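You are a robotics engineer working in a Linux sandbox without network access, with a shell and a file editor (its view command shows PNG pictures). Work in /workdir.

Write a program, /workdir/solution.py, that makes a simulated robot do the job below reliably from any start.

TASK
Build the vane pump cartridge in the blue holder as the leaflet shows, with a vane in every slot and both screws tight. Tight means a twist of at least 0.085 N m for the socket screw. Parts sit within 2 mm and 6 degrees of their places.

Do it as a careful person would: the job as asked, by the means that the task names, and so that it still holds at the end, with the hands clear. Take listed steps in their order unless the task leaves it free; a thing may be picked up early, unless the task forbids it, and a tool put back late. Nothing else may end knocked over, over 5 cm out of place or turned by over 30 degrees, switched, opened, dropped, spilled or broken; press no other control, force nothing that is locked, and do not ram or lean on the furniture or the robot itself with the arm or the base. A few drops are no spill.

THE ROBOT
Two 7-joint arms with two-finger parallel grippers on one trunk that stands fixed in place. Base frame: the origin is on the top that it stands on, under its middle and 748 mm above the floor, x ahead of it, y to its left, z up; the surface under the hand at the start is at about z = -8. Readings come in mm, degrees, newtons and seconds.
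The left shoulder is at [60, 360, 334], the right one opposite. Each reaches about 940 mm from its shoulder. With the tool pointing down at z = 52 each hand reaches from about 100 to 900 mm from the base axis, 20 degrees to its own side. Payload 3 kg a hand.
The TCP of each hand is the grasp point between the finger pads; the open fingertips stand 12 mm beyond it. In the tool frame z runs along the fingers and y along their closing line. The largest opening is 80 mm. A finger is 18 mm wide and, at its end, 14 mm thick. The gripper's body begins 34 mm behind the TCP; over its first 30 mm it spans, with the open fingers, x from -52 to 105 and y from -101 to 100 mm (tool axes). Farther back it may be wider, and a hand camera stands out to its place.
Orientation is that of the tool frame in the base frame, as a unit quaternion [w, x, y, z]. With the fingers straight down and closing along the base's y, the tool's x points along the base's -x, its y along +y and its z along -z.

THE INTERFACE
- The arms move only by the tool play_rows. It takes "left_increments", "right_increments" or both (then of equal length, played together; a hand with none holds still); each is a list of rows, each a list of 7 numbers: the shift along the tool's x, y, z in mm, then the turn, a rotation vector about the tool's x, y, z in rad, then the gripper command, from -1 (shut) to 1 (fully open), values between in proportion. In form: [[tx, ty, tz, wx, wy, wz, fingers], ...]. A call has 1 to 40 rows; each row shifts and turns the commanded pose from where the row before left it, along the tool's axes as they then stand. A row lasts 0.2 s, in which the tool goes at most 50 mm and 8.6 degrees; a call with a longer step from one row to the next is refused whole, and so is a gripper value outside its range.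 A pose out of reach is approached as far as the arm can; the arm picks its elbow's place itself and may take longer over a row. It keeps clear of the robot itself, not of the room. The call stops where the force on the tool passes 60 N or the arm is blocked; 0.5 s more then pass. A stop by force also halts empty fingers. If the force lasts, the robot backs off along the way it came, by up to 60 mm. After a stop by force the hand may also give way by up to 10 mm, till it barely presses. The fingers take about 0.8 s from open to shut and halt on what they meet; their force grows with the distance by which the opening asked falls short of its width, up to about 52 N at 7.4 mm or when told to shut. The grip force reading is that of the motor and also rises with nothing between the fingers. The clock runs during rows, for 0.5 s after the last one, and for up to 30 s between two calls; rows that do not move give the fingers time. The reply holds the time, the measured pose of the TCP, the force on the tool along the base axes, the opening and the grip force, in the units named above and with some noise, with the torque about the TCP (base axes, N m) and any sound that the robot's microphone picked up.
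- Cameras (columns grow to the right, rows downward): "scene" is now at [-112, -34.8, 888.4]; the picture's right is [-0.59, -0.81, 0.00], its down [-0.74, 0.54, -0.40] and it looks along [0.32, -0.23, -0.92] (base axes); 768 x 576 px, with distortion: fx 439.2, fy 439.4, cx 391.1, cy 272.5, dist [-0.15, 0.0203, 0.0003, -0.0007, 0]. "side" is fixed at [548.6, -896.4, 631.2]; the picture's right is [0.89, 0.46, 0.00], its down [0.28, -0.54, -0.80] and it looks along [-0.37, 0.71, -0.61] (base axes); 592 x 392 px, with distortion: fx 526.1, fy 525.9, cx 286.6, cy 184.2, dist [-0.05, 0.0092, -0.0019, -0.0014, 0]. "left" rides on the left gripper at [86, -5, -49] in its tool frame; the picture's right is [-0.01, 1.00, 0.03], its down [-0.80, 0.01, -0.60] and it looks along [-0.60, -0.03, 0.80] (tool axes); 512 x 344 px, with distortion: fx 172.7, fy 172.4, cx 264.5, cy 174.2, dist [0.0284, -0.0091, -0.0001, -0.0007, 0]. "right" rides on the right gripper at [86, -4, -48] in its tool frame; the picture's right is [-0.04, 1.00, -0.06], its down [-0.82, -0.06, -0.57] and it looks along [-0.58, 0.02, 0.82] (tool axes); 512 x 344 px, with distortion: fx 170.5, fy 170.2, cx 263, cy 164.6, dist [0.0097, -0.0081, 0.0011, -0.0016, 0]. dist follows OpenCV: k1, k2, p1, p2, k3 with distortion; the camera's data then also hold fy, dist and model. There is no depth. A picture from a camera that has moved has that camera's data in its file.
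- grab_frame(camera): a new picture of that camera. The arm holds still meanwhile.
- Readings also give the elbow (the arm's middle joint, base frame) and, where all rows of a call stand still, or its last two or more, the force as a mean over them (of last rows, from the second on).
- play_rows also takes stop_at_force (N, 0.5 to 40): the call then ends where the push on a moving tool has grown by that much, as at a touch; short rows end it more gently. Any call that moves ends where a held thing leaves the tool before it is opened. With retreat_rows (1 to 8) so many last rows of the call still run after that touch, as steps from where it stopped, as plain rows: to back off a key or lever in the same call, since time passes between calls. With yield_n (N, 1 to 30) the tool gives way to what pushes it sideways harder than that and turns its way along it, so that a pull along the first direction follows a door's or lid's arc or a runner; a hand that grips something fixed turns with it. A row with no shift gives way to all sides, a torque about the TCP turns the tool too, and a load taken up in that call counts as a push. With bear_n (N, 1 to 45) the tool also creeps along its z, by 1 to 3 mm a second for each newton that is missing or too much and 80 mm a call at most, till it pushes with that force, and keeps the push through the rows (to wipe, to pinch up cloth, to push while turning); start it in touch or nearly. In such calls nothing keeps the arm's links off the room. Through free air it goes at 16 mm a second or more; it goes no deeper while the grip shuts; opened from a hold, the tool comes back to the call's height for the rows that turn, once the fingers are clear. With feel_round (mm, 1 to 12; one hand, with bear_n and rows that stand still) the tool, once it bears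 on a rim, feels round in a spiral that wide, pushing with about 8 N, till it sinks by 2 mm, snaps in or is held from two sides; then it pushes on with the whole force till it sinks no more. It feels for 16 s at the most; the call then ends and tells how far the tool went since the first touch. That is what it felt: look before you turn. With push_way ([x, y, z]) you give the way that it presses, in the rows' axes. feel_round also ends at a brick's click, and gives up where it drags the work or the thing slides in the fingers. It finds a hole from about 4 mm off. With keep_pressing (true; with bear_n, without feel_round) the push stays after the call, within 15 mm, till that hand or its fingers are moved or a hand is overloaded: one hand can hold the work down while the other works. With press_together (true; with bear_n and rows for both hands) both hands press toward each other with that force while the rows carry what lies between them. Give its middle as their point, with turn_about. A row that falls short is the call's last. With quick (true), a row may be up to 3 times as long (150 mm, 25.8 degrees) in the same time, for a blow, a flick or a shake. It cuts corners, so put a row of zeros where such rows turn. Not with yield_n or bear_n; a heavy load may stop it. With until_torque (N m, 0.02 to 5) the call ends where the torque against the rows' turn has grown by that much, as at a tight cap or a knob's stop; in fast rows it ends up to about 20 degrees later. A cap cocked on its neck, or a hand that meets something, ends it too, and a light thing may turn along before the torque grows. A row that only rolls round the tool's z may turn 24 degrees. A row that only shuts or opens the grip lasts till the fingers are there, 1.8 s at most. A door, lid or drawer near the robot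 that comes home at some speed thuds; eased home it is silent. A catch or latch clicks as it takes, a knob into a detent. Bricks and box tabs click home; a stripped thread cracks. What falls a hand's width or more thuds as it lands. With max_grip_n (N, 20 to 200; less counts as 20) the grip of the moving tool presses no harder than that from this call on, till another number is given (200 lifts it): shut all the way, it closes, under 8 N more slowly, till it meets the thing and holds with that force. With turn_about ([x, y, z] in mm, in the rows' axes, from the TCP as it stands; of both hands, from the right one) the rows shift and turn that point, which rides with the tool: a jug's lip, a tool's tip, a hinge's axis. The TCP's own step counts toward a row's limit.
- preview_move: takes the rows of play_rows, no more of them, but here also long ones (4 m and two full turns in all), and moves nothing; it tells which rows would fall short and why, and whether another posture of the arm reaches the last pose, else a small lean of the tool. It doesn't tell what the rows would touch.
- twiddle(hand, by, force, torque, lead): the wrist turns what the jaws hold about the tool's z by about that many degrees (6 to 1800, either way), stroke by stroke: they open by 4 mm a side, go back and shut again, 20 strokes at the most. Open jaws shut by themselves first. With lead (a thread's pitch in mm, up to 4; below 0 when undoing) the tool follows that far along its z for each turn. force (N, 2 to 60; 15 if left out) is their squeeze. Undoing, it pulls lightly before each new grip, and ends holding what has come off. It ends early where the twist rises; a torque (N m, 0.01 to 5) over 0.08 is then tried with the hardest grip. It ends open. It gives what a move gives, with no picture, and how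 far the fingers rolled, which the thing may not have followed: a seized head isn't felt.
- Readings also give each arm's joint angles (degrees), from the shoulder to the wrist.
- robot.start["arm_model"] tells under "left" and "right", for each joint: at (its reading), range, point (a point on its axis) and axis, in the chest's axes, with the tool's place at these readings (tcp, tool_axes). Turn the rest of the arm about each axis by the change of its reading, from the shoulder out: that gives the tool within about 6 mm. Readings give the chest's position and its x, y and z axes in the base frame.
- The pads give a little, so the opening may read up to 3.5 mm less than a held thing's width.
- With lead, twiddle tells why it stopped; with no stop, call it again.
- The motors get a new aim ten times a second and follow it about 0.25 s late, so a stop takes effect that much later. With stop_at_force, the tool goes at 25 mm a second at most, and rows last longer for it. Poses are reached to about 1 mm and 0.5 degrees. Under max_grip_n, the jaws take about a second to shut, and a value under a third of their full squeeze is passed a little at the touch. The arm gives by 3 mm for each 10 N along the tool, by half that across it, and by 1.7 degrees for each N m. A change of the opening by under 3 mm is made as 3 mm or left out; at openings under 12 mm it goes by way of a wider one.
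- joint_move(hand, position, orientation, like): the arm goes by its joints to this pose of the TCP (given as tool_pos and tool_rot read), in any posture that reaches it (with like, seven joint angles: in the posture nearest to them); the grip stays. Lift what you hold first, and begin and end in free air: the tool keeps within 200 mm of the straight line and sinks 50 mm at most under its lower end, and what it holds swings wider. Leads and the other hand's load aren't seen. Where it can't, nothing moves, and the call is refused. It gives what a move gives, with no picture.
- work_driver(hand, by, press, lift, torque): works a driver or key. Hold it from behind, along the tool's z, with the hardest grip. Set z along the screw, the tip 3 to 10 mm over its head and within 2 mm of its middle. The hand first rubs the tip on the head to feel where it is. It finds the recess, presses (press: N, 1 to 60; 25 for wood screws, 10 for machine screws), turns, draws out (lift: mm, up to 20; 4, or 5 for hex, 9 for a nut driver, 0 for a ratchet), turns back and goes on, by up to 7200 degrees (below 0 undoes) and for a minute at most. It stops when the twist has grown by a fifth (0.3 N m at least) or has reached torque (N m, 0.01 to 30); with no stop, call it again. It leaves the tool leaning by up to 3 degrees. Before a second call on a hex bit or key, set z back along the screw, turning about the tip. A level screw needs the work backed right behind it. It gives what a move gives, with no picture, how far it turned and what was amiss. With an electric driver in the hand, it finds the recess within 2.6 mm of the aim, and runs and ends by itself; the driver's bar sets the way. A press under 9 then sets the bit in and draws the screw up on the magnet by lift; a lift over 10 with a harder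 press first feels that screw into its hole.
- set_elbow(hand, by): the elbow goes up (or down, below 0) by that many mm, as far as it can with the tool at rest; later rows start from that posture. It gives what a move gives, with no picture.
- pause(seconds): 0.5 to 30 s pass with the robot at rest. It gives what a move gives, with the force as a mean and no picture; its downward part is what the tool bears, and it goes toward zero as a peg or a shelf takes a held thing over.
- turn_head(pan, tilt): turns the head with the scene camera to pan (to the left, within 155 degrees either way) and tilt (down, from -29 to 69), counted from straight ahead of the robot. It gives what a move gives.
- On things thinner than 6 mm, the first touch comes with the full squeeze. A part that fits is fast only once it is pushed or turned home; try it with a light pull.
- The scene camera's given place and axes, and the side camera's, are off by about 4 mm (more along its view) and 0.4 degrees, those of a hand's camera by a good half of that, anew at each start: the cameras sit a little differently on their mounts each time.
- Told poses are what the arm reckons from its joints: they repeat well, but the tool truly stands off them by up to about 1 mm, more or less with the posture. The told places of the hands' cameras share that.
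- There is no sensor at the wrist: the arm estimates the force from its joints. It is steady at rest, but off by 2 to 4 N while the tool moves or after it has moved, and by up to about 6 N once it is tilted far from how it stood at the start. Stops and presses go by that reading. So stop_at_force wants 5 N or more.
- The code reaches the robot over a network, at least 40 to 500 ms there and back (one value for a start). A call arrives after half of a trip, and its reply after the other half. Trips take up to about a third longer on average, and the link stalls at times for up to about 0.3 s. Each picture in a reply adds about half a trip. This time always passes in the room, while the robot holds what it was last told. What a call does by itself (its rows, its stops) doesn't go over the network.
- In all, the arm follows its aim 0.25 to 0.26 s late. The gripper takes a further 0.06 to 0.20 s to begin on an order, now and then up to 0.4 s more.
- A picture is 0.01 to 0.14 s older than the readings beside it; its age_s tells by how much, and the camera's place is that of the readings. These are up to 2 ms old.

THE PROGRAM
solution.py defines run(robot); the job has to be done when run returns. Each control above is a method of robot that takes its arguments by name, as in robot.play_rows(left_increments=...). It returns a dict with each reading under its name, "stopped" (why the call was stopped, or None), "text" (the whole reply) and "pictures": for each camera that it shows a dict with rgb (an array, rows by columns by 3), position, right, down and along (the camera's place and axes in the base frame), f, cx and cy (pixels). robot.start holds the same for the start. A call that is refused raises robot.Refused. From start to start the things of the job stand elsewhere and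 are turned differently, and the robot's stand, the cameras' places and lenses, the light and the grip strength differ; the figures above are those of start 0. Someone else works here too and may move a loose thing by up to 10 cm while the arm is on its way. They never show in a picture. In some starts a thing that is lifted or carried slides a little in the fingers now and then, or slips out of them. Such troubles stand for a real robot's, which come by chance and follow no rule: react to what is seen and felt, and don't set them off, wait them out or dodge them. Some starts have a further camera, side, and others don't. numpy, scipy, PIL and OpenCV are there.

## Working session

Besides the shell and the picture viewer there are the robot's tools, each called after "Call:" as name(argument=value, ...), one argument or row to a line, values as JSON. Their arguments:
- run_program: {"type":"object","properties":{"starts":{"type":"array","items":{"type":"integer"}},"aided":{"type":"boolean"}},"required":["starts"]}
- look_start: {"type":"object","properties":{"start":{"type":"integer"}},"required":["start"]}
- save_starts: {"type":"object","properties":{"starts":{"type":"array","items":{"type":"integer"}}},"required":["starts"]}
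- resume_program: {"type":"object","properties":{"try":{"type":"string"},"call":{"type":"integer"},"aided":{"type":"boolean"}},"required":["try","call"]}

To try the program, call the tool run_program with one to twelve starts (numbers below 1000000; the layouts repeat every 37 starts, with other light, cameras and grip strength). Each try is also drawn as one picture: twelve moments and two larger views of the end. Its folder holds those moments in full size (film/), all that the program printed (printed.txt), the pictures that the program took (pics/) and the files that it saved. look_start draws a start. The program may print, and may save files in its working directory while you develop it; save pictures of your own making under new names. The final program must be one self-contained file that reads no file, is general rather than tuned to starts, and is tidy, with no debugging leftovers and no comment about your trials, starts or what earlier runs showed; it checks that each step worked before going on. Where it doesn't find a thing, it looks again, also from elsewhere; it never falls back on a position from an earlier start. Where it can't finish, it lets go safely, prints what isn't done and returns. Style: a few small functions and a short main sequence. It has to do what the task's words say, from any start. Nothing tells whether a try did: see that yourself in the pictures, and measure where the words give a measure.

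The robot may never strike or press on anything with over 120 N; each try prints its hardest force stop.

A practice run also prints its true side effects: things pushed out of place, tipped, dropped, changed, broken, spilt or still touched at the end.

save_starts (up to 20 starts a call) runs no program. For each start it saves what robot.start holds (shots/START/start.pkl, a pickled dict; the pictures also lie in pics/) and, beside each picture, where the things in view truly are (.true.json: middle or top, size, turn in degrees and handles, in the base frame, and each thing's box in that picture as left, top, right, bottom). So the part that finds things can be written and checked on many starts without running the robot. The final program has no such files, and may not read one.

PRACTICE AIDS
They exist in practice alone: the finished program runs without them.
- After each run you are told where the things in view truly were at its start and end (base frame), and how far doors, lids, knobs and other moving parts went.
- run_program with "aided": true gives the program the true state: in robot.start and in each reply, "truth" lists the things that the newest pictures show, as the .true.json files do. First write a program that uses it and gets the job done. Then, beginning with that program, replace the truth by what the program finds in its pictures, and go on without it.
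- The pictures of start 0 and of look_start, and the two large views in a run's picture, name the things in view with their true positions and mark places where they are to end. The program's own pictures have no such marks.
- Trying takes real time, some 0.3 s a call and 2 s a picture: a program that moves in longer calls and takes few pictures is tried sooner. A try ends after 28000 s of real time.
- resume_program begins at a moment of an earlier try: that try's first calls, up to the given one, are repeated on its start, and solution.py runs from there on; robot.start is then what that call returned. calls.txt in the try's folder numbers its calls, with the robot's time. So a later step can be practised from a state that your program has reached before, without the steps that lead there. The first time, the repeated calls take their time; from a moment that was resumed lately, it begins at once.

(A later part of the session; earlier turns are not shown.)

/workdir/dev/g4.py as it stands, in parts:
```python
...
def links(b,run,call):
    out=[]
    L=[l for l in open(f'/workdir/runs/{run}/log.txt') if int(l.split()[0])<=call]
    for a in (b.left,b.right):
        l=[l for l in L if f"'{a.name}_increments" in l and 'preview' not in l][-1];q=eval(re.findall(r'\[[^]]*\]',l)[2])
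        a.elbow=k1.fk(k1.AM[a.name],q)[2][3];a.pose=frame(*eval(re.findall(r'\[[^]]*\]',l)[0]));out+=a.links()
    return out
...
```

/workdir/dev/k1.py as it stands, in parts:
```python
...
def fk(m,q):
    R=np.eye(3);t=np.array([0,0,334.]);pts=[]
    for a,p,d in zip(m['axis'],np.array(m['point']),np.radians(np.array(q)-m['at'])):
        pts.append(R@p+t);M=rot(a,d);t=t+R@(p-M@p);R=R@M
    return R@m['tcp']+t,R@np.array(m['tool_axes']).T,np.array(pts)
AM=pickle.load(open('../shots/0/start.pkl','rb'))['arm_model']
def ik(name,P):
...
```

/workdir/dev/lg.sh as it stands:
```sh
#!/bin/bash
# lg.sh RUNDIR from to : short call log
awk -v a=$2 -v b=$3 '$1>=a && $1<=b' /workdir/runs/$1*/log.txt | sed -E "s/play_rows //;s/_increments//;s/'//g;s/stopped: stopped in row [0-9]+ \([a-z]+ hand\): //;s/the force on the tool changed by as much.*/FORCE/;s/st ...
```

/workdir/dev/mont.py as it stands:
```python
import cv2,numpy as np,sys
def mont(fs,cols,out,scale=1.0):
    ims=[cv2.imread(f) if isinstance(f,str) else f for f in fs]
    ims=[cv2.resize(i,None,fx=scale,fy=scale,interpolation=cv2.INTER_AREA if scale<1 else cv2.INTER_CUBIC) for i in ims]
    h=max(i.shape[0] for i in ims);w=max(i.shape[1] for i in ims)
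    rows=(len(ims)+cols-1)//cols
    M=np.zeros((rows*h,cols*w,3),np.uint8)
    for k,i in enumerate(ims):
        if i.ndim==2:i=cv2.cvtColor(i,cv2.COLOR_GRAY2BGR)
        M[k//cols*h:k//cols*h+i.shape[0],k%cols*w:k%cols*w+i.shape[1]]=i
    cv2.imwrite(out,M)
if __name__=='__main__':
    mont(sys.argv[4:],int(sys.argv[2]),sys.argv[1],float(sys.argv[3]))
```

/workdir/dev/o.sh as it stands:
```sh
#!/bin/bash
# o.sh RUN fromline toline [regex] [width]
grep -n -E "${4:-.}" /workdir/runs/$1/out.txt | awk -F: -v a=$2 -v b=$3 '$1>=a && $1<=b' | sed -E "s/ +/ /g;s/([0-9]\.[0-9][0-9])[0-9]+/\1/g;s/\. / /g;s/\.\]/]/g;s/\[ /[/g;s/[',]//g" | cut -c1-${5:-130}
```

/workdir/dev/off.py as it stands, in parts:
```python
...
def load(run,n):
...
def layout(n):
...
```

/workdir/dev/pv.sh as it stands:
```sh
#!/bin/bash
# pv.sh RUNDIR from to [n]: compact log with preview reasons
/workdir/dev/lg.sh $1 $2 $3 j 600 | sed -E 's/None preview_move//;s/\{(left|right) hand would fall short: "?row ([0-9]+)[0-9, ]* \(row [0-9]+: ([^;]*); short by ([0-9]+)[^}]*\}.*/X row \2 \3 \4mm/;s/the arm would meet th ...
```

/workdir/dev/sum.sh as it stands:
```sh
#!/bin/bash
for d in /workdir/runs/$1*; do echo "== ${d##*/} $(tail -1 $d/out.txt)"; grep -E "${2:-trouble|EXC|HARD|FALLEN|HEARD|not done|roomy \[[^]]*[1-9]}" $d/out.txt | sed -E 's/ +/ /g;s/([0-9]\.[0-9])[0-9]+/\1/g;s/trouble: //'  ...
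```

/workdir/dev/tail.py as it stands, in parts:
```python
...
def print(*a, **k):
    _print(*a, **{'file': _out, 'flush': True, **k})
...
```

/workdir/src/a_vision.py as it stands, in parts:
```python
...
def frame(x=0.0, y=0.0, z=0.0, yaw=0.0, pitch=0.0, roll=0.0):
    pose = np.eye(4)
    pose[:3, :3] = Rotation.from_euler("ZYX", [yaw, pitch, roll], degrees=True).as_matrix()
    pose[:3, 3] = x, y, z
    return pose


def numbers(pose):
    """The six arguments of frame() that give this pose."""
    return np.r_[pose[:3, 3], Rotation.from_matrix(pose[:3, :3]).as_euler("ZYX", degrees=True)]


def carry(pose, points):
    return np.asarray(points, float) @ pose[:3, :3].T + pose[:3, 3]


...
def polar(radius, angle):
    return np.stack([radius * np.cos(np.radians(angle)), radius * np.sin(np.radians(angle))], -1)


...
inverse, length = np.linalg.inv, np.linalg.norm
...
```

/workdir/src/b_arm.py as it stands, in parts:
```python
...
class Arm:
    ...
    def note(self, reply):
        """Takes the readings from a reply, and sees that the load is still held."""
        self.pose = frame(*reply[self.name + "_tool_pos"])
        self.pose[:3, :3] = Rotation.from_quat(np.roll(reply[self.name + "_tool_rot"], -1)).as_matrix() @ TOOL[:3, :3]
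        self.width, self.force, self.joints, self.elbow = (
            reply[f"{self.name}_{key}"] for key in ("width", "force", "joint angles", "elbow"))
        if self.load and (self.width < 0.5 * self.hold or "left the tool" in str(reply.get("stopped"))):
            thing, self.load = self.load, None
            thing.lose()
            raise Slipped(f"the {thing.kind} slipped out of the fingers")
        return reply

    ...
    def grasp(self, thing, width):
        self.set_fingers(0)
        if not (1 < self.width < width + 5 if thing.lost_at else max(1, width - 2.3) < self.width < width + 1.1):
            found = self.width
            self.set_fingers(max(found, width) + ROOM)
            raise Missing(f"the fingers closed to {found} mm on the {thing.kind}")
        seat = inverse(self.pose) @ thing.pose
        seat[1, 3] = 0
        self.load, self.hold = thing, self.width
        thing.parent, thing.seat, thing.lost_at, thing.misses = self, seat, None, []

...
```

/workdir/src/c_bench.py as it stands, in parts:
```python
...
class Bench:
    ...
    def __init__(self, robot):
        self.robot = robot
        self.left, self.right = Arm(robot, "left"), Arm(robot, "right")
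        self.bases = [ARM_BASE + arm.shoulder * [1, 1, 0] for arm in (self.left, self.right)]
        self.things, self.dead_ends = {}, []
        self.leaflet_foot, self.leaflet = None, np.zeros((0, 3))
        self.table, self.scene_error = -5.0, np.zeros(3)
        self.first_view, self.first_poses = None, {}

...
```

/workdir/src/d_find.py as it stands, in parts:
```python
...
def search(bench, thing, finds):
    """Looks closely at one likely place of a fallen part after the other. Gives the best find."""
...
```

View /workdir/runs/049_start83/film.png

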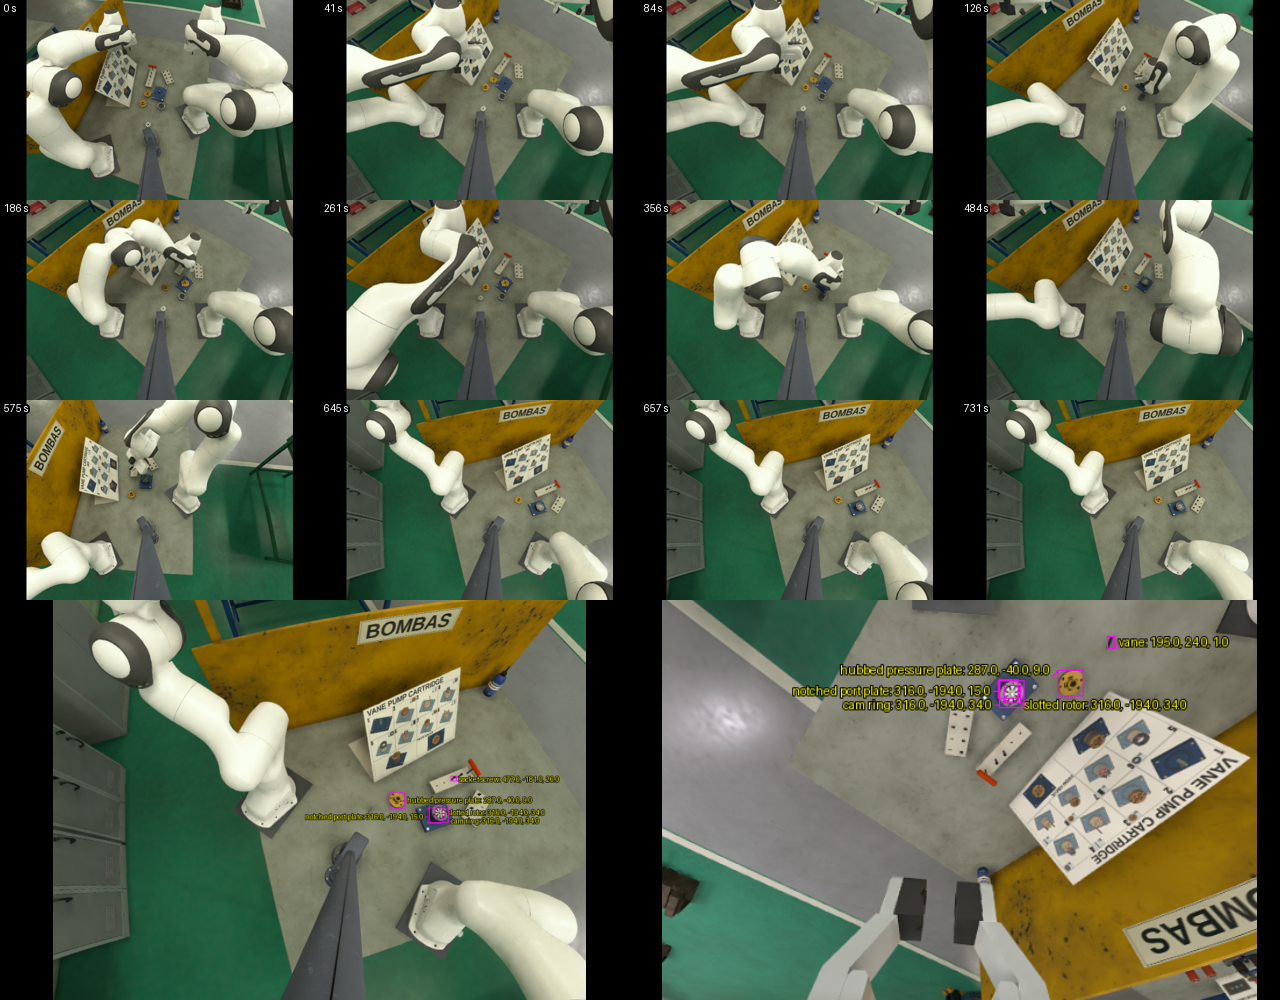

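```bash
cd /workdir/dev
cat > t4.py <<'E'
from k1 import *
import re
o=[]
for d in sorted(glob.glob('../runs/04[589]*')):
    f=sorted(glob.glob(d+'/s0*.pkl'))
    if not f: continue
    F=inverse(pickle.load(open(f[0],'rb'))['bench']['leaflet_foot']);best=(-1e9,)
    for l in open(d+'/log.txt'):
        if "'left" in l[:70] and 'preview' not in l and 'grab' not in l:
            q=json.loads(re.findall(r'\[(?:[-\d.]+, ){6}[-\d.]+\]',l)[-1]);p,R,pts=fk(AM['left'],q)
            best=max(best,(round(max(carry(F,pts[2:4])[:,1])),p.astype(int).tolist(),np.array(q[:3]).astype(int).tolist(),l.split()[2][:4]))
    o.append((best,d[8:].replace('_start','/'),round(carry(F,[60,360,0])[1]),round(carry(F,[330,330,0])[1])))
for x in sorted(o)[::-1][:9]: print(*x)
S=[]
for n in range(37):
    b=layout(n)
    if b.leaflet_foot is not None: S.append((round(carry(inverse(b.leaflet_foot),[60,360,0])[1]),round(carry(inverse(b.leaflet_foot),[330,330,0])[1]),n,round(numbers(b.leaflet_foot)[3])))
print(sorted(S)[::-1][:10])
for r,z in ((330,400),(400,340),(450,340),(450,400),(450,620),(300,200),(300,100),(350,250)):
    q=ik('left',frame(*([60,360]+polar(r,-55)),z));print(r,z,q.round(),(fk(AM['left'],q)[2][2:4,:2]-[60,360])@polar(1,-55))
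E
python3 t4.py
```

```text
(363, [372, 266, 621], [80, -53, -27], 'play') 049/83 155 244
(339, [327, 330, 620], [71, -54, -25], 'play') 048/83 154 243
(190, [250, 88, 400], [43, -42, 9], 'set_') 049/108 123 212
(180, [198, -28, 142], [-25, 51, 88], 'play') 045/54 -49 113
(154, [251, 89, 398], [-83, 50, 148], 'play') 049/86 -43 119
(109, [259, -196, 145], [13, 42, 61], 'work') 049/74 -15 170
(101, [219, -156, 146], [5, 40, 69], 'work') 048/107 -45 147
(91, [227, -72, 139], [-12, 34, 77], 'play') 048/91 -57 107
(51, [245, 26, 36], [17, 24, 45], 'play') 048/74 -17 169
[(119, 211, 34, -26), (48, 165, 3, -32), (19, 172, 32, -41), (-29, 157, 0, -50), (-29, 134, 5, -43), (-40, 123, 7, -43), (-45, 115, 12, -42), (-47, 126, 14, -46), (-47, 121, 11, -44), (-48, 147, 33, -52)]
330 400 [ 55. -42.   0. 147.  -0.  75.  55.] [-211.7 -150.4]
400 340 [ 55. -26.   0. 144.  -0.  62.  55.] [-139.9  -66. ]
450 340 [ 55. -17.  -0. 136.  -0.  61.  55.] [-92.9 -14.1]
450 400 [ 55. -19.   0. 129.  -0.  70.  55.] [-105.1  -27.3]
450 620 [ 55. -14.  -0.  91.  -0. 103.  55.] [-74.    6.2]
300 200 [-305.  -33.    0.  172.   -0.   41.   55.] [-170.2 -100.7]
300 100 [-125.  -21.   -0.  240.  180.   39.   55.] [113.6  36.7]
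350 250 [-125.   -0.   -0.  253.  180.   73.   55.] [  2.7 -79.8]
```

```bash
cd /workdir && dev/pv.sh 049_start97 612 618 8 200; n=$(grep -n "roomy" runs/049_start96/out.txt | head -1 | cut -d: -f1); dev/o.sh 049_start96 $n 400 "plan|roomy|trouble|stopped|locate" 110 | sed 's/locate vane block/loc/' | cut -d: -f2- | tr '\n' ';' | cut -c1-2300
```

```text
612 1396 {left: 2} [332 -275 132] [0 1 -1] 0 [-81 -47 139 89 35 57 -151] 
613  {left: 19} ok
614 1400 {left: 37} [453 -207 391] [-0 -0 -1] 0 [-107 -32 152 65 18 90 -139] OOR
615  {left: 26} X row 1 other arm 9mm
616  {left: 27} X row 1 other arm 29mm
617  {left: 29} X row 1 other arm 24mm
618  {left: 29} X row 1 other arm 18mm
roomy [103 -21 0 -20] 20;plan vane 18.2 (right True [0.0 0.0 180.0 0.0]);#399 loc 0.63 0.73 moved [8.1 3.4 0 -1.3];plan vane 16.2 (right True [0.0 0.0 180.0 0.0]);#402 loc 0.61 0.7 moved [-0.1 -0.2 0 0 ];plan vane 13.7 (right True [0.0 0.0 180.0 0.0]);#414 loc 0.67 0.76 moved [-1.6 5.1 0 5.8];plan vane 14.0 (right True [0.0 0.0 180.0 0.0]);#417 loc 0.65 0.77 moved [-0 -0 0 0];roomy [19 5 0 0] 14;plan vane 13.6 (right True [0.0 0.0 180.0 0.0]);#438 loc 0.61 0.69 moved [0.7 0.5 0 -0 ];plan vane 13.7 (right True [0.0 0.0 180.0 0.0]);#450 loc 0.67 0.59 moved [-0.3 -0 0 0.5];roomy [0 0 0 -0] 12;plan vane 13.5 (right True [0.0 0.0 180.0 0.0]);#471 loc 0.71 0.67 moved [0.2 0.3 0 -0.1];roomy [0 0 0 0] 12;plan vane 12.9 (right True [0.0 0.0 180.0 0.0]);#491 loc 0.75 0.66 moved [-0 0.2 0 0.1];roomy [0 -0 0 0] 12;plan vane 13.1 (right True [0.0 0.0 180.0 0.0]);#513 loc 0.75 0.67 moved [1 0.3 0 0.3];roomy [0 0 0 -0] 12;plan vane 13.0 (right True [0.0 0.0 180.0 0.0]);trouble: the right hand was stopped on its way to [191 -547 59];roomy [0 0 0 0] 13;plan vane 13.9 (right True [0.0 0.0 0.0 0.0]);#570 loc 0.27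 0.24 moved [-16.2 0.7 0 0.5];#573 loc 0.28 0.24 moved [2.3 0.3 0 0.4];trouble: the vane block is not where it was;roomy [0 0 0 0] 13;plan vane 13.9 (right True [0.0 0.0 0.0 0.0]);#608 loc 0.27 0.24 moved [-16.2 0.5 0 0.6];#611 loc 0.29 0.26 moved [2.3 0.4 0 0.4];trouble: the vane block is not where it was;roomy [0 0 0 0] 13;plan vane 13.9 (right True [0.0 0.0 0.0 0.0]);#648 loc 0.27 0.25 moved [2.2 0.6 0 0.6];#651 loc 0.28 0.26 moved [2.3 0.6 0 0.5];trouble: the vane block is not where it was;roomy [0 0 0 0] 13;plan vane 13.9 (right True [0.0 0.0 0.0 0.0]);#686 loc 0.27 0.26 moved [2.1 0.7 0 0.5];#689 loc 0.28 0.25 moved [2.3 0.5 0 0.5];trouble: the vane block is not where it was;stopped as the vane block is not where it was; not done: vanes pressure plate screws tighten the screws pu;
```

```bash
cd /workdir && dev/sum.sh 049_start86 "" 110 60 | sed 's/the fingers closed to/closed/;s/slipped out of the fingers/slipped/;s/FALLEN/F/;s/\. / /g' | tr '\n' ';' | cut -c1-3300
```

```text
== 049_start86 calls 2510 cpu 901;F cam ring 203 [298 24 0 -2.] sq err [ 0 -1 0.] 0;roomy [-11 -38 0 -0.] 9;the vane slipped;F flat vane 693 [ 144 -145 21 -28.] [-18 -9.] err [120 0 -13.] 90;F flat vane 1001 [ 265 -145 10 -88.] [-14 0.] err [-1 -0 -0.] 90;the fingers met something on their way to the flat vane;the vane has fallen and is not found;F flat vane 1534 [ 511 -166 50 -48.] sq err [-189 21 -14.] 0;the vane has fallen and is not found;F flat vane 2107 [ 150 -130 6 -26.] [ 4 -9.] err [114 -15 5.] 90;F flat vane 2364 [ 135 -155 22 -75.] [ 7 -23.] err [129 10 -13.] 90;F vane 2399 [291 28 0 52.] sq err [ 12 -167 26.] 0;the vane is not where it was;4x no hand can take the vane;stopped, as no hand can take the vane; not done: vanes, pressure plate, screws, tighten the screws, put the ke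;
```

```bash
cd /workdir; n=$(grep -n "vane slipped" runs/049_start86/out.txt | head -1 | cut -d: -f1); dev/o.sh 049_start86 $((n-3)) $((n+4)) . 190; grep -B2 "FALLEN flat vane 1001" runs/049_start86/out.txt | cut -c1-200; cd dev; python3 - <<'E'
import pickle,cv2,re
from mont import mont
ims=[]
s=open('../runs/049_start86/out.txt').read()
ns=re.findall(r'\d+',re.search(r'((#\d+)*#1001) spot',s)[1])[-4:]
for s,n in [(96,570),(96,573)]+[(86,int(n)) for n in ns]:
    r=pickle.load(open(f'../runs/049_start{s}/v{int(n):04d}.pkl','rb'));im=list(r['pictures'].values())[0]['rgb'][...,::-1].copy();cv2.putText(im,f'{s}/{n}',(3,20),0,.6,(0,255,255),2);ims.append(im)
mont(ims,3,'/workdir/out/m.png')
E
```

```text
120:plan vane 8.0 (left False [0.0 0.0 180.0 0.0])
121:#394 locate vane block 0.74 0.56 moved [-0.4 -1.5 0 -0.2]
122: held 2.0 [-0.2 -0 -0.2 0.4]
123:trouble: the vane slipped out of the fingers
124: leads (260 -151 0.17) (364 -291 0.26) (306 -113 0.16) (146 -149 0.17) (420 -225 0.19)
125:#412#416#420#423 spot (0.62 flat vane 265 -145 12 -88 -13 -3) (0.5 vane 282 -138 62 -42 5 5) (0.49 vane on edge 271 -154 29 -85 -17 10)
126:#427#430#433#437 spot (0.63 vane on edge 378 -281 12 50 0 -15) (0.61 vane 371 -301 12 44 13 -2) (0.5 vane 392 -274 14 55 -5 -1)
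127:#440#443#446#449 spot (0.52 vane 313 -133 53 37 -16 0) (0.47 flat vane 321 -137 53 -30 1 -6) (0.46 flat vane 294 -138 63 -60 7 -19)
#992#995#998#1001 spot (0.62, 'flat vane', 473, -368, 24, -40, 18, 5) (0.57, 'vane on edge', 454, -369, 32, -33, -8, -9) (0.55, 'flat vane', 487, -381, 14, 50, 0, -26)
 trust 0.82
FALLEN flat vane 1001 [ 265. -145.   10.  -88.] [-14.   0.] err [-1. -0. -0.] 90
```

View /workdir/out/m.png

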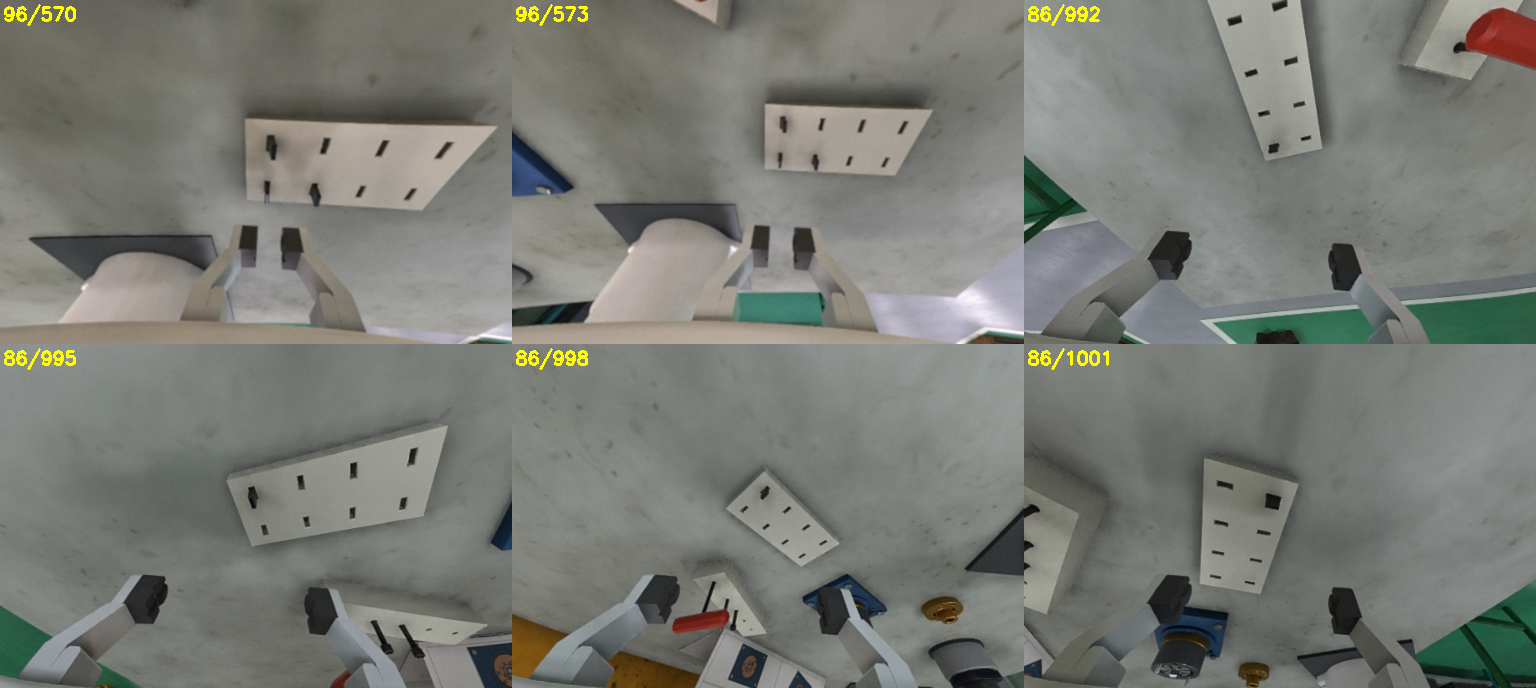

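```bash
cd /workdir && wc -l src/*.py && cat src/a_vision.py
```

```text
  379 src/a_vision.py
  182 src/b_arm.py
  231 src/c_bench.py
  301 src/d_find.py
  640 src/e_job.py
 1733 total
"""Builds the vane pump cartridge in the blue holder.

Units are mm, degrees and newtons. A pose is a 4x4 matrix in the base frame. A thing's frame lies in the middle of
its foot. A hand's frame lies in its TCP, with z up the wrist and x away from its camera.
"""
from collections import namedtuple
from contextlib import suppress
from itertools import islice, product

import cv2
import numpy as np
from scipy import fft, ndimage, optimize, spatial
from scipy.spatial.transform import Rotation


class Trouble(Exception):
    """A step did not work."""


class OutOfReach(Trouble):
    """An arm does not get to a pose."""


class Missing(Trouble):
    """A thing is not where it was last seen."""


class Slipped(Trouble):
    """A part has fallen out of the fingers."""


# ---------------------------------------------------------------- poses

def frame(x=0.0, y=0.0, z=0.0, yaw=0.0, pitch=0.0, roll=0.0):
    pose = np.eye(4)
    pose[:3, :3] = Rotation.from_euler("ZYX", [yaw, pitch, roll], degrees=True).as_matrix()
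    pose[:3, 3] = x, y, z
    return pose


def numbers(pose):
    """The six arguments of frame() that give this pose."""
    return np.r_[pose[:3, 3], Rotation.from_matrix(pose[:3, :3]).as_euler("ZYX", degrees=True)]


def carry(pose, points):
    return np.asarray(points, float) @ pose[:3, :3].T + pose[:3, 3]


def raised(pose, height):
    return frame(z=height) @ pose


def at_height(pose, z):
    return raised(pose, z - pose[2, 3])


def rise(pose, other):
    return pose[2, 3] - other[2, 3]


def upright(pose):
    return frame(*numbers(pose)[:4])


def distance(pose, other):
    return length((pose - other)[:3, 3])


def wrap(angle, period=360.0):
    return (angle + period / 2) % period - period / 2


def polar(radius, angle):
    return np.stack([radius * np.cos(np.radians(angle)), radius * np.sin(np.radians(angle))], -1)


def unit(vectors):
    return vectors / np.linalg.norm(vectors, axis=-1, keepdims=True)


inverse, length = np.linalg.inv, np.linalg.norm


# ---------------------------------------------------------------- how the things look

# An outline's inside differs from its outside in a picture layer (0 brightness, 1 red minus blue), with a sign.
LIGHT, DARK, EITHER, WARM, BLUE = (0, 1), (0, -1), (0, 0), (1, 1), (1, -1)


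def outline(corners, look, top, foot=None, spacing=2.0):
    """Edge points along a line that has the inside on its left. With a foot, they are the silhouette of a wall.

    Columns: x, y, outward normal (2), foot, top, layer, sign.
    """
    rows = []
    for a, b in zip(np.array(corners[:-1], float), np.array(corners[1:], float)):
        count = max(1, round(length(b - a) / spacing))
        dx, dy = unit(b - a)
        rows += [[*(a + (b - a) * (i + 1) / (count + 1)), dy, -dx, foot or top, top, *look] for i in range(count)]
    return np.array(rows)


def circle(radius, centre=(0, 0)):
    return polar(radius, np.linspace(0, 360, 11 + int(2 * radius))) + centre


def oblong(width, depth, centre=(0, 0)):
    return np.array([[-1, -1], [1, -1], [1, 1], [-1, 1], [-1, -1]]) * [width / 2, depth / 2] + centre


def turned(corners, angle):
    return np.array(corners) @ frame(yaw=angle)[:2, :2].T


SCREW_HOLES, DOWEL_HOLES = polar(24.7, np.array([0, 180])), polar(25.35, np.array([43, 223]))
SLOT_ANGLES = 22.5 + 45 * np.arange(8)
VANE_SEATS = [(x, y) for y in (-18, 18) for x in (-54, -18, 18, 54)]
ROUNDS = {"port plate": (30, 14, True), "pressure plate": (30, 12, True), "cam ring": (30, 24, False),
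          "rotor": (18.5, 24, False)}  # radius, the rim's width, whether it is of brass
PIN_SEATS = {"dowel 1": -72, "dowel 2": -38, "screw 1": -4, "screw 2": 30, "key": 76}


def bolt_holes(z):
    return [outline(circle(radius, centre), DARK, z)
            for radius, centres in ((3.15, SCREW_HOLES), (2.65, DOWEL_HOLES)) for centre in centres]


def ports(z):
    sweep = np.linspace(-19, 19, 6)
    return [outline(polar(radius, middle + way * sweep), DARK, z)
            for middle in (45, 135, 225, 315) for radius, way in ((17.15, 1), (13.85, -1))]


EDGES = {name: np.vstack(parts) for name, parts in {
    "holder": [outline(oblong(123.9, 95.8), BLUE, 10.8, spacing=3), outline(circle(31.6), DARK, 16.4)[::2],
               outline(circle(37.55), LIGHT, 16.4)[::2]],
    "vane block": [outline(oblong(140, 66), LIGHT, 14, spacing=3),
                   *[outline(oblong(4, 10.8, seat), DARK, 27, 14, 3) for seat in VANE_SEATS]],
    "pin block": [outline(oblong(186, 50), LIGHT, 27, spacing=3),
                  *[outline(circle(3.1, (x, 0)), DARK, 27)[::2] for x in PIN_SEATS.values()]],
    "port plate": [outline(circle(30), WARM, 13.3, 1.5), outline(circle(7), DARK, 13), *bolt_holes(13), *ports(13)],
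    "pressure plate": [outline(circle(30), WARM, 11.2, 1.5), outline(circle(7), DARK, 25), *bolt_holes(10.9),
                       *ports(11)],
    "cam ring": [outline(circle(30), EITHER, 23.2), outline(circle(21) * [0.929, 1.062], DARK, 23),
                 *bolt_holes(23.2)],
    "rotor": [outline(oblong(9.55, 9.55), DARK, 23),
              *[outline(turned([(18, 1.9), (8.3, 1.9), (8.3, -1.9), (18, -1.9)], a), DARK, 23.2) for a in SLOT_ANGLES],
              *[outline(polar(18.2, a + np.linspace(9, 36, 4)), EITHER, 23.2) for a in SLOT_ANGLES]],
    "vane": [outline(oblong(10, 3), DARK, 23.5, 0.1, 0.7)],
    "flat vane": [outline(oblong(23.5, 10), DARK, 3.5, 1)],
    "vane on edge": [outline(oblong(23.5, 3), DARK, 10, 0.1, 1)],
    "lying dowel": [outline(oblong(44, 3.6), LIGHT, 4.5, 3.5, 1.5)],
    "lying screw": [outline([(19, 2.6), (-25.5, 2.6), (-25.5, -2.6), (19, -2.6)], DARK, 5, 3),
                    outline([(19.5, -3), *oblong(6, 10, (22.5, 0))[:4], (19.5, 3)], DARK, 6.5, 3.5, 0.7)],
    "lying key": [outline([(25, 2.7), (-42, 2.7), (-42, -2.7), (25, -2.7)], DARK, 6, 4),
                  outline(oblong(17, 72, (33.5, 0)), WARM, 12, 5)],
}.items()}
EDGES |= {"upturned " + name: EDGES[name] * [1, -1, 1, -1, 1, 1, 1, 1] for name in ("port plate", "cam ring")}
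EDGES["upturned pressure plate"] = EDGES["upturned port plate"] + [0, 0, 0, 0, 13, 12, 0, 0]
ON_TABLE = list(EDGES)[:7]  # what stands on the table at the start

# The turn after which the edges repeat, and a warm and a less warm spot that tell the two half turns apart.
PERIODS = dict.fromkeys(EDGES, 180) | {"rotor": 90, "lying screw": 360, "lying key": 360}
MARKS = {"holder": [(0, 29.4, 18), (0, -29.4, 18)], "port plate": [(0, -28.3, 13.5), (0, 28.3, 13.5)],
         "upturned port plate": [(0, 28.3, 13.5), (0, -28.3, 13.5)], "pin block": [(76, 0, 82), (-76, 0, 82)]}

PAD_FACE = frame(x=-11, yaw=-90, roll=90)  # the plane of the pads' sides that the hand camera sees


def pad_edges(width):
    """The outer and lower edges of both pads, in PAD_FACE."""
    inner, outer = width / 2, width / 2 + 8
    return np.vstack([outline([(-outer, 7), (-outer, -7.6), (-inner, -7.6)], DARK, 0, spacing=1),
                      outline([(inner, -7.6), (outer, -7.6), (outer, 7)], DARK, 0, spacing=1)])


LEAFLET_UP = np.array([0, 0.335, 0.632])  # from the sheet's foot to its top, in sheet widths


# ---------------------------------------------------------------- vision

class View:
    """A picture with its camera. The camera's frame has x to the right, y down and z along the view."""

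    def __init__(self, picture):
        self.camera = np.eye(4)
        self.camera[:3] = np.transpose([picture[key] for key in ("right", "down", "along", "position")])
        self.focal = np.array([picture["f"], picture.get("fy", picture["f"])])
        self.middle = np.array([picture["cx"], picture["cy"]])
        self.distortion = picture.get("dist", np.zeros(5))
        rgb = picture["rgb"].astype(np.float32)
        plain = np.ptp(rgb, axis=2) < 0.3 * rgb.max(2)
        rgb /= np.median(rgb[plain], axis=0)
        self.layers = np.array([rgb.mean(2), rgb[..., 0] - rgb[..., 2]])
        self.blank_out([])

    def project(self, points, camera=None):
        local = carry(inverse(self.camera if camera is None else camera), points)
        x, y = np.moveaxis(np.clip(local[..., :2] / np.maximum(local[..., 2:], 1), -5, 5), -1, 0)
        k1, k2, p1, p2, k3 = self.distortion
        r2 = np.minimum(x * x + y * y, 3)
        gain = 1 + r2 * (k1 + r2 * (k2 + r2 * k3))
        bent = [x * gain + 2 * p1 * x * y + p2 * (r2 + 2 * x * x), y * gain + 2 * p2 * x * y + p1 * (r2 + 2 * y * y)]
        return np.stack(bent, -1) * self.focal + self.middle

    def blank_out(self, bodies):
        """From now on, ignores the picture's border and all that these convex bodies of points cover."""
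        self.mask = np.pad(np.ones(np.subtract(self.layers[0].shape, 8), np.float32), 4)
        for body in filter(len, bodies):
            hull = cv2.convexHull(self.project(body).round().astype(np.int32))
            cv2.fillConvexPoly(self.mask, hull, 0)
            cv2.polylines(self.mask, [hull], True, 0, 4)

    def shows(self, pixels):
        return sample(self.mask, pixels) > 0.5


def sample(image, pixels):
    return ndimage.map_coordinates(image, [pixels[..., 1], pixels[..., 0]], order=1, mode="nearest")


def slope_fields(view, grid):
    """A picture's slopes on a level grid, for each layer and for edges of either sign, and where it shows the grid."""
    pixels, slopes = view.project(grid), []
    for layer in view.layers:
        flat = sample(layer, pixels)
        slope = ndimage.gaussian_filter(flat, 0.9, (1, 0)) + 1j * ndimage.gaussian_filter(flat, 0.9, (0, 1))
        slopes.append(slope / (abs(slope) + 0.04))
    return view.shows(pixels) * np.array([*slopes, slopes[0] ** 2 / (abs(slopes[0]) + 1e-6), np.ones_like(flat)])


def sweep(views, name, guess, half, step, turn=180, allowed=None):
    """Tries every place within `half` and every turn within `turn` of a guess. Gives the best score and pose."""
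    edges, centre, turn = EDGES[name], guess[:3, 3], min(turn, PERIODS[name] / 2)
    level = np.median(edges[:, 5])
    edges = edges[(edges[:, 4] < level + 7) & (edges[:, 5] > level - 7)]
    size = fft.next_fast_len(int(2 * (half + abs(edges[:, :2]).max()) / step))
    offsets = (np.arange(size) - size // 2) * step
    grid = np.stack(np.meshgrid(offsets, offsets, [level], indexing="ij"), -1)[:, :, 0] + centre
    fields = sum(slope_fields(view, grid) for view in views).astype(np.complex64)
    spectra = fft.fft2(fields[:3] / np.maximum(fields[3].real, 0.7 * len(views)))
    inside = (abs(grid - centre)[..., :2] <= half).all(-1) & (True if allowed is None else allowed(grid))
    kinds, signs = np.where(edges[:, 7] == 0, 2, edges[:, 6]).astype(int), edges[:, 7]
    best = 0.0, guess
    for yaw in numbers(guess)[3] + np.arange(-turn, turn, np.degrees(1.3 * step / abs(edges[:, :2]).max())):
        cells = np.round(turned(edges[:, :2], yaw) / step).astype(int)
        normals = turned(edges[:, 2:4], yaw) @ [1, 1j]
        kernel = np.zeros_like(spectra)
        np.add.at(kernel, (kinds, *cells.T), np.where(signs == 0, normals ** 2, -signs * normals))
        scores = inside * fft.ifft2((spectra * fft.fft2(kernel).conj()).sum(0)).real / len(edges)
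        if scores.max() > best[0]:
            best = scores.max(), frame(*grid.reshape(-1, 3)[scores.argmax(), :2], centre[2], yaw)
    return best


def right_way_round(views, name, pose):
    if name not in MARKS:
        return pose
    warm, other = sum(sample(ndimage.gaussian_filter(view.layers[1], 1), view.project(carry(pose, MARKS[name])))
                      for view in views)
    return pose if warm > other else pose @ frame(yaw=180)


def match_edges(view, camera, edges, pose, reach):
    """Looks across each edge point, `reach` pixels to each side. Gives points, normals, pixels found, weights."""
    eye = carry(inverse(pose), camera[:3, 3])
    facing = ((eye[:2] - edges[:, :2]) * edges[:, 2:4]).sum(1) > 0
    points = np.c_[edges[:, :2], np.where(facing, edges[:, 4], edges[:, 5])]
    pixels = view.project(carry(pose, points), camera)
    along = unit(view.project(carry(pose, points + 0.1 * edges[:, [3, 2, 2]] * [-1, 1, 0]), camera) - pixels + 1e-9)
    normals = along[:, ::-1] * [-1, 1]
    steps = np.arange(-reach - 2, reach + 2.01, 0.125)
    across = pixels[:, None] + steps[:, None] * normals[:, None]
    profiles = [sum(sample(layer, across + shift * along[:, None]) for shift in (-0.8, 0, 0.8)) / 3
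                for layer in view.layers]
    fall = -8 * ndimage.gaussian_filter1d(np.where(edges[:, 6:7], *profiles[::-1]), 4, order=1, mode="nearest")
    fall = np.where(edges[:, 7:] == 0, abs(fall), fall * edges[:, 7:])
    peaks = (fall == ndimage.maximum_filter1d(fall, 3)) * (abs(steps) <= reach) * np.maximum(fall, 0)
    best = (peaks * np.exp(-0.5 * (steps / reach) ** 2)).argmax(1)
    strength = peaks[np.arange(len(best)), best] * view.shows(pixels)
    return points, normals, pixels + steps[best, None] * normals, strength / (strength + 0.04)


def adjust(sights, stiffness, reaches):
    """Finds the values for which sights(values), a list of (view, camera, edges, pose), fits the pictures best.

    Each value is drawn toward zero by its stiffness. Also gives the support: how well the edges in view were found,
    from 0 to 1, in the worse of the thing's two directions.
    """
    def misses(state):
        values, swell = state[:-6], state[-6:]  # blur lets each kind of outline swell by its own amount
        return np.concatenate([stiffness * values, swell] + [
            weights * (((view.project(carry(pose, points), camera) - found) * normals).sum(1)
                       + swell[(3 * edges[:, 6] + edges[:, 7] + 1).astype(int)])
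            for (view, camera, edges, pose), (points, normals, found, weights) in zip(sights(values), matches)])

    best = np.zeros(len(stiffness) + 6)
    for reach in reaches:
        seen = sights(best[:-6])
        matches = [match_edges(*sight, reach) for sight in seen]
        best = optimize.least_squares(misses, best, loss="soft_l1", f_scale=reach / 8).x
    facing = np.vstack([edges[:, 2:4] ** 2 for _, _, edges, _ in seen])
    shown = np.concatenate([sight[0].shows(match[2]) for sight, match in zip(seen, matches)])
    found = np.concatenate([match[3] for match in matches])
    return best[:-6], min(found @ facing / np.maximum(shown @ facing, 0.3 * facing.sum(0)))


def fit(views, edges, pose, free=(0, 1, 3), reaches=(4, 2, 1.5)):
    """Fits the `free` ones of a pose's six numbers to the pictures. Gives the pose and the edges' support."""
    def changed(values):
        return pose @ frame(*values @ np.eye(6)[list(free)])

    best, support = adjust(lambda values: [(view, view.camera, edges, changed(values)) for view in views],
                           [0.02] * len(free), reaches)
    return changed(best), support


def evidence(views, edges, pose):
    """How clearly the fainter half of a thing's edges is seen, each in its two best pictures, from 0 to 1."""
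    strengths = np.sort([match_edges(view, view.camera, edges, pose, 1)[3] for view in views], axis=0)[-2:].mean(0)
    return np.sort(strengths)[:len(edges) // 2].mean()


def evolve(cost, bounds, crowd, seed=0):
    """Searches within bounds for the values with the least cost, trying a whole crowd of them at a time."""
    return optimize.differential_evolution(cost, bounds, strategy="rand1bin", popsize=crowd, maxiter=150, tol=1e-3,
                                           seed=seed, polish=False, vectorized=True, updating="deferred")


def find_wheel(views, part, place, half):
    """Finds a round part that leans or stands on its rim, by its silhouette. Gives the score and the pose."""
    radius, width, brass = ROUNDS[part]
    spokes = np.array([(x, y, end) for x, y in polar(1, np.arange(0, 360, 20)) for end in (-1, 1)])
    rims = spokes * [radius, radius, width / 2]

    def poses(trials):
        x, y, z, yaw, tilt = trials.reshape(5, -1)
        middles = np.c_[x, y, z + polar(1, tilt) @ [width / 2, radius]] + place
        return Rotation.from_euler("ZY", np.c_[yaw, tilt], degrees=True).as_matrix(), middles[:, None]

    def faintness(trials):
        (axes, middles), scores = poses(trials), []
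        for view in views:
            facing = ((view.camera[:3, 3] - middles) @ axes - rims) * spokes
            inner, outer = (view.project((rims + d * spokes) @ axes.transpose(0, 2, 1) + middles) for d in (-1.5, 1.5))
            edge = (facing[..., :2].sum(-1) * facing[..., 2] < 0) & view.shows(outer)
            step = sum(abs(sample(layer, inner) - sample(layer, outer)) for layer in view.layers)
            right_tint = np.digitize(sample(view.layers[1], inner), (-0.15, 0.15)) == 1 + brass
            scores.append([(edge * right_tint * step / (step + 0.12)).sum(1), edge.sum(1)])
        total, count = np.sum(scores, 0)
        return -total / np.maximum(count, 12 * len(views))

    best = evolve(faintness, [(-half, half), (-half, half), (-2, 18), (-200, 200), (30, 90)], 100)
    return -best.fun, frame(*poses(best.x)[1].ravel(), *best.x[3:]) @ frame(z=-width / 2)


def find_leaflet(view, table):
    """Matches the sheet's pattern of drawings. Gives the pose of the middle of its foot, and points all over it."""
    u, v = np.mgrid[-0.56:0.57:0.04, -0.06:1.1:0.055].reshape(2, -1)
    drawings = [(-0.36, 0.755, 1), (-0.243, 0.165, 1), (0.24, 0.15, 1), (-0.36, 0.43, 0.6),
                *product((-0.12, 0.12, 0.36), (0.43, 0.72), (0.55,))]
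    ink = sum(dark * np.exp(-((u - a) ** 2 / 0.01 + (v - b) ** 2 / 0.012) ** 2) for a, b, dark in drawings)
    pattern = np.where((abs(u) < 0.5) & (abs(v - 0.5) < 0.5), 1 - ink, 0.6)
    sheet = np.outer(u, [1, 0, 0]) + np.outer(v, LEAFLET_UP)
    image = ndimage.gaussian_filter(view.layers[0], 2.5)

    def mismatch(trials):
        x, y, yaw, width = trials[..., None]
        flat = x + 1j * y + width * (sheet[:, :2] @ [1, 1j]) * np.exp(1j * np.radians(yaw))
        seen = sample(image, view.project(np.stack([flat.real, flat.imag, table + width * sheet[:, 2]], -1)))
        return -unit(seen - seen.mean(-1, keepdims=True) + 1e-9) @ unit(pattern - pattern.mean())

    for seed in range(6):
        best = evolve(mismatch, [(250, 750), (-400, 400), (-135, 0), (370, 460)], 40, seed)
        if best.fun < -0.65:
            foot = frame(*best.x[:2], table, best.x[2])
            return foot, carry(foot, best.x[3] * sheet[(abs(u) < 0.54) & (abs(v - 0.52) < 0.54)])
    return None, sheet[:0]
```

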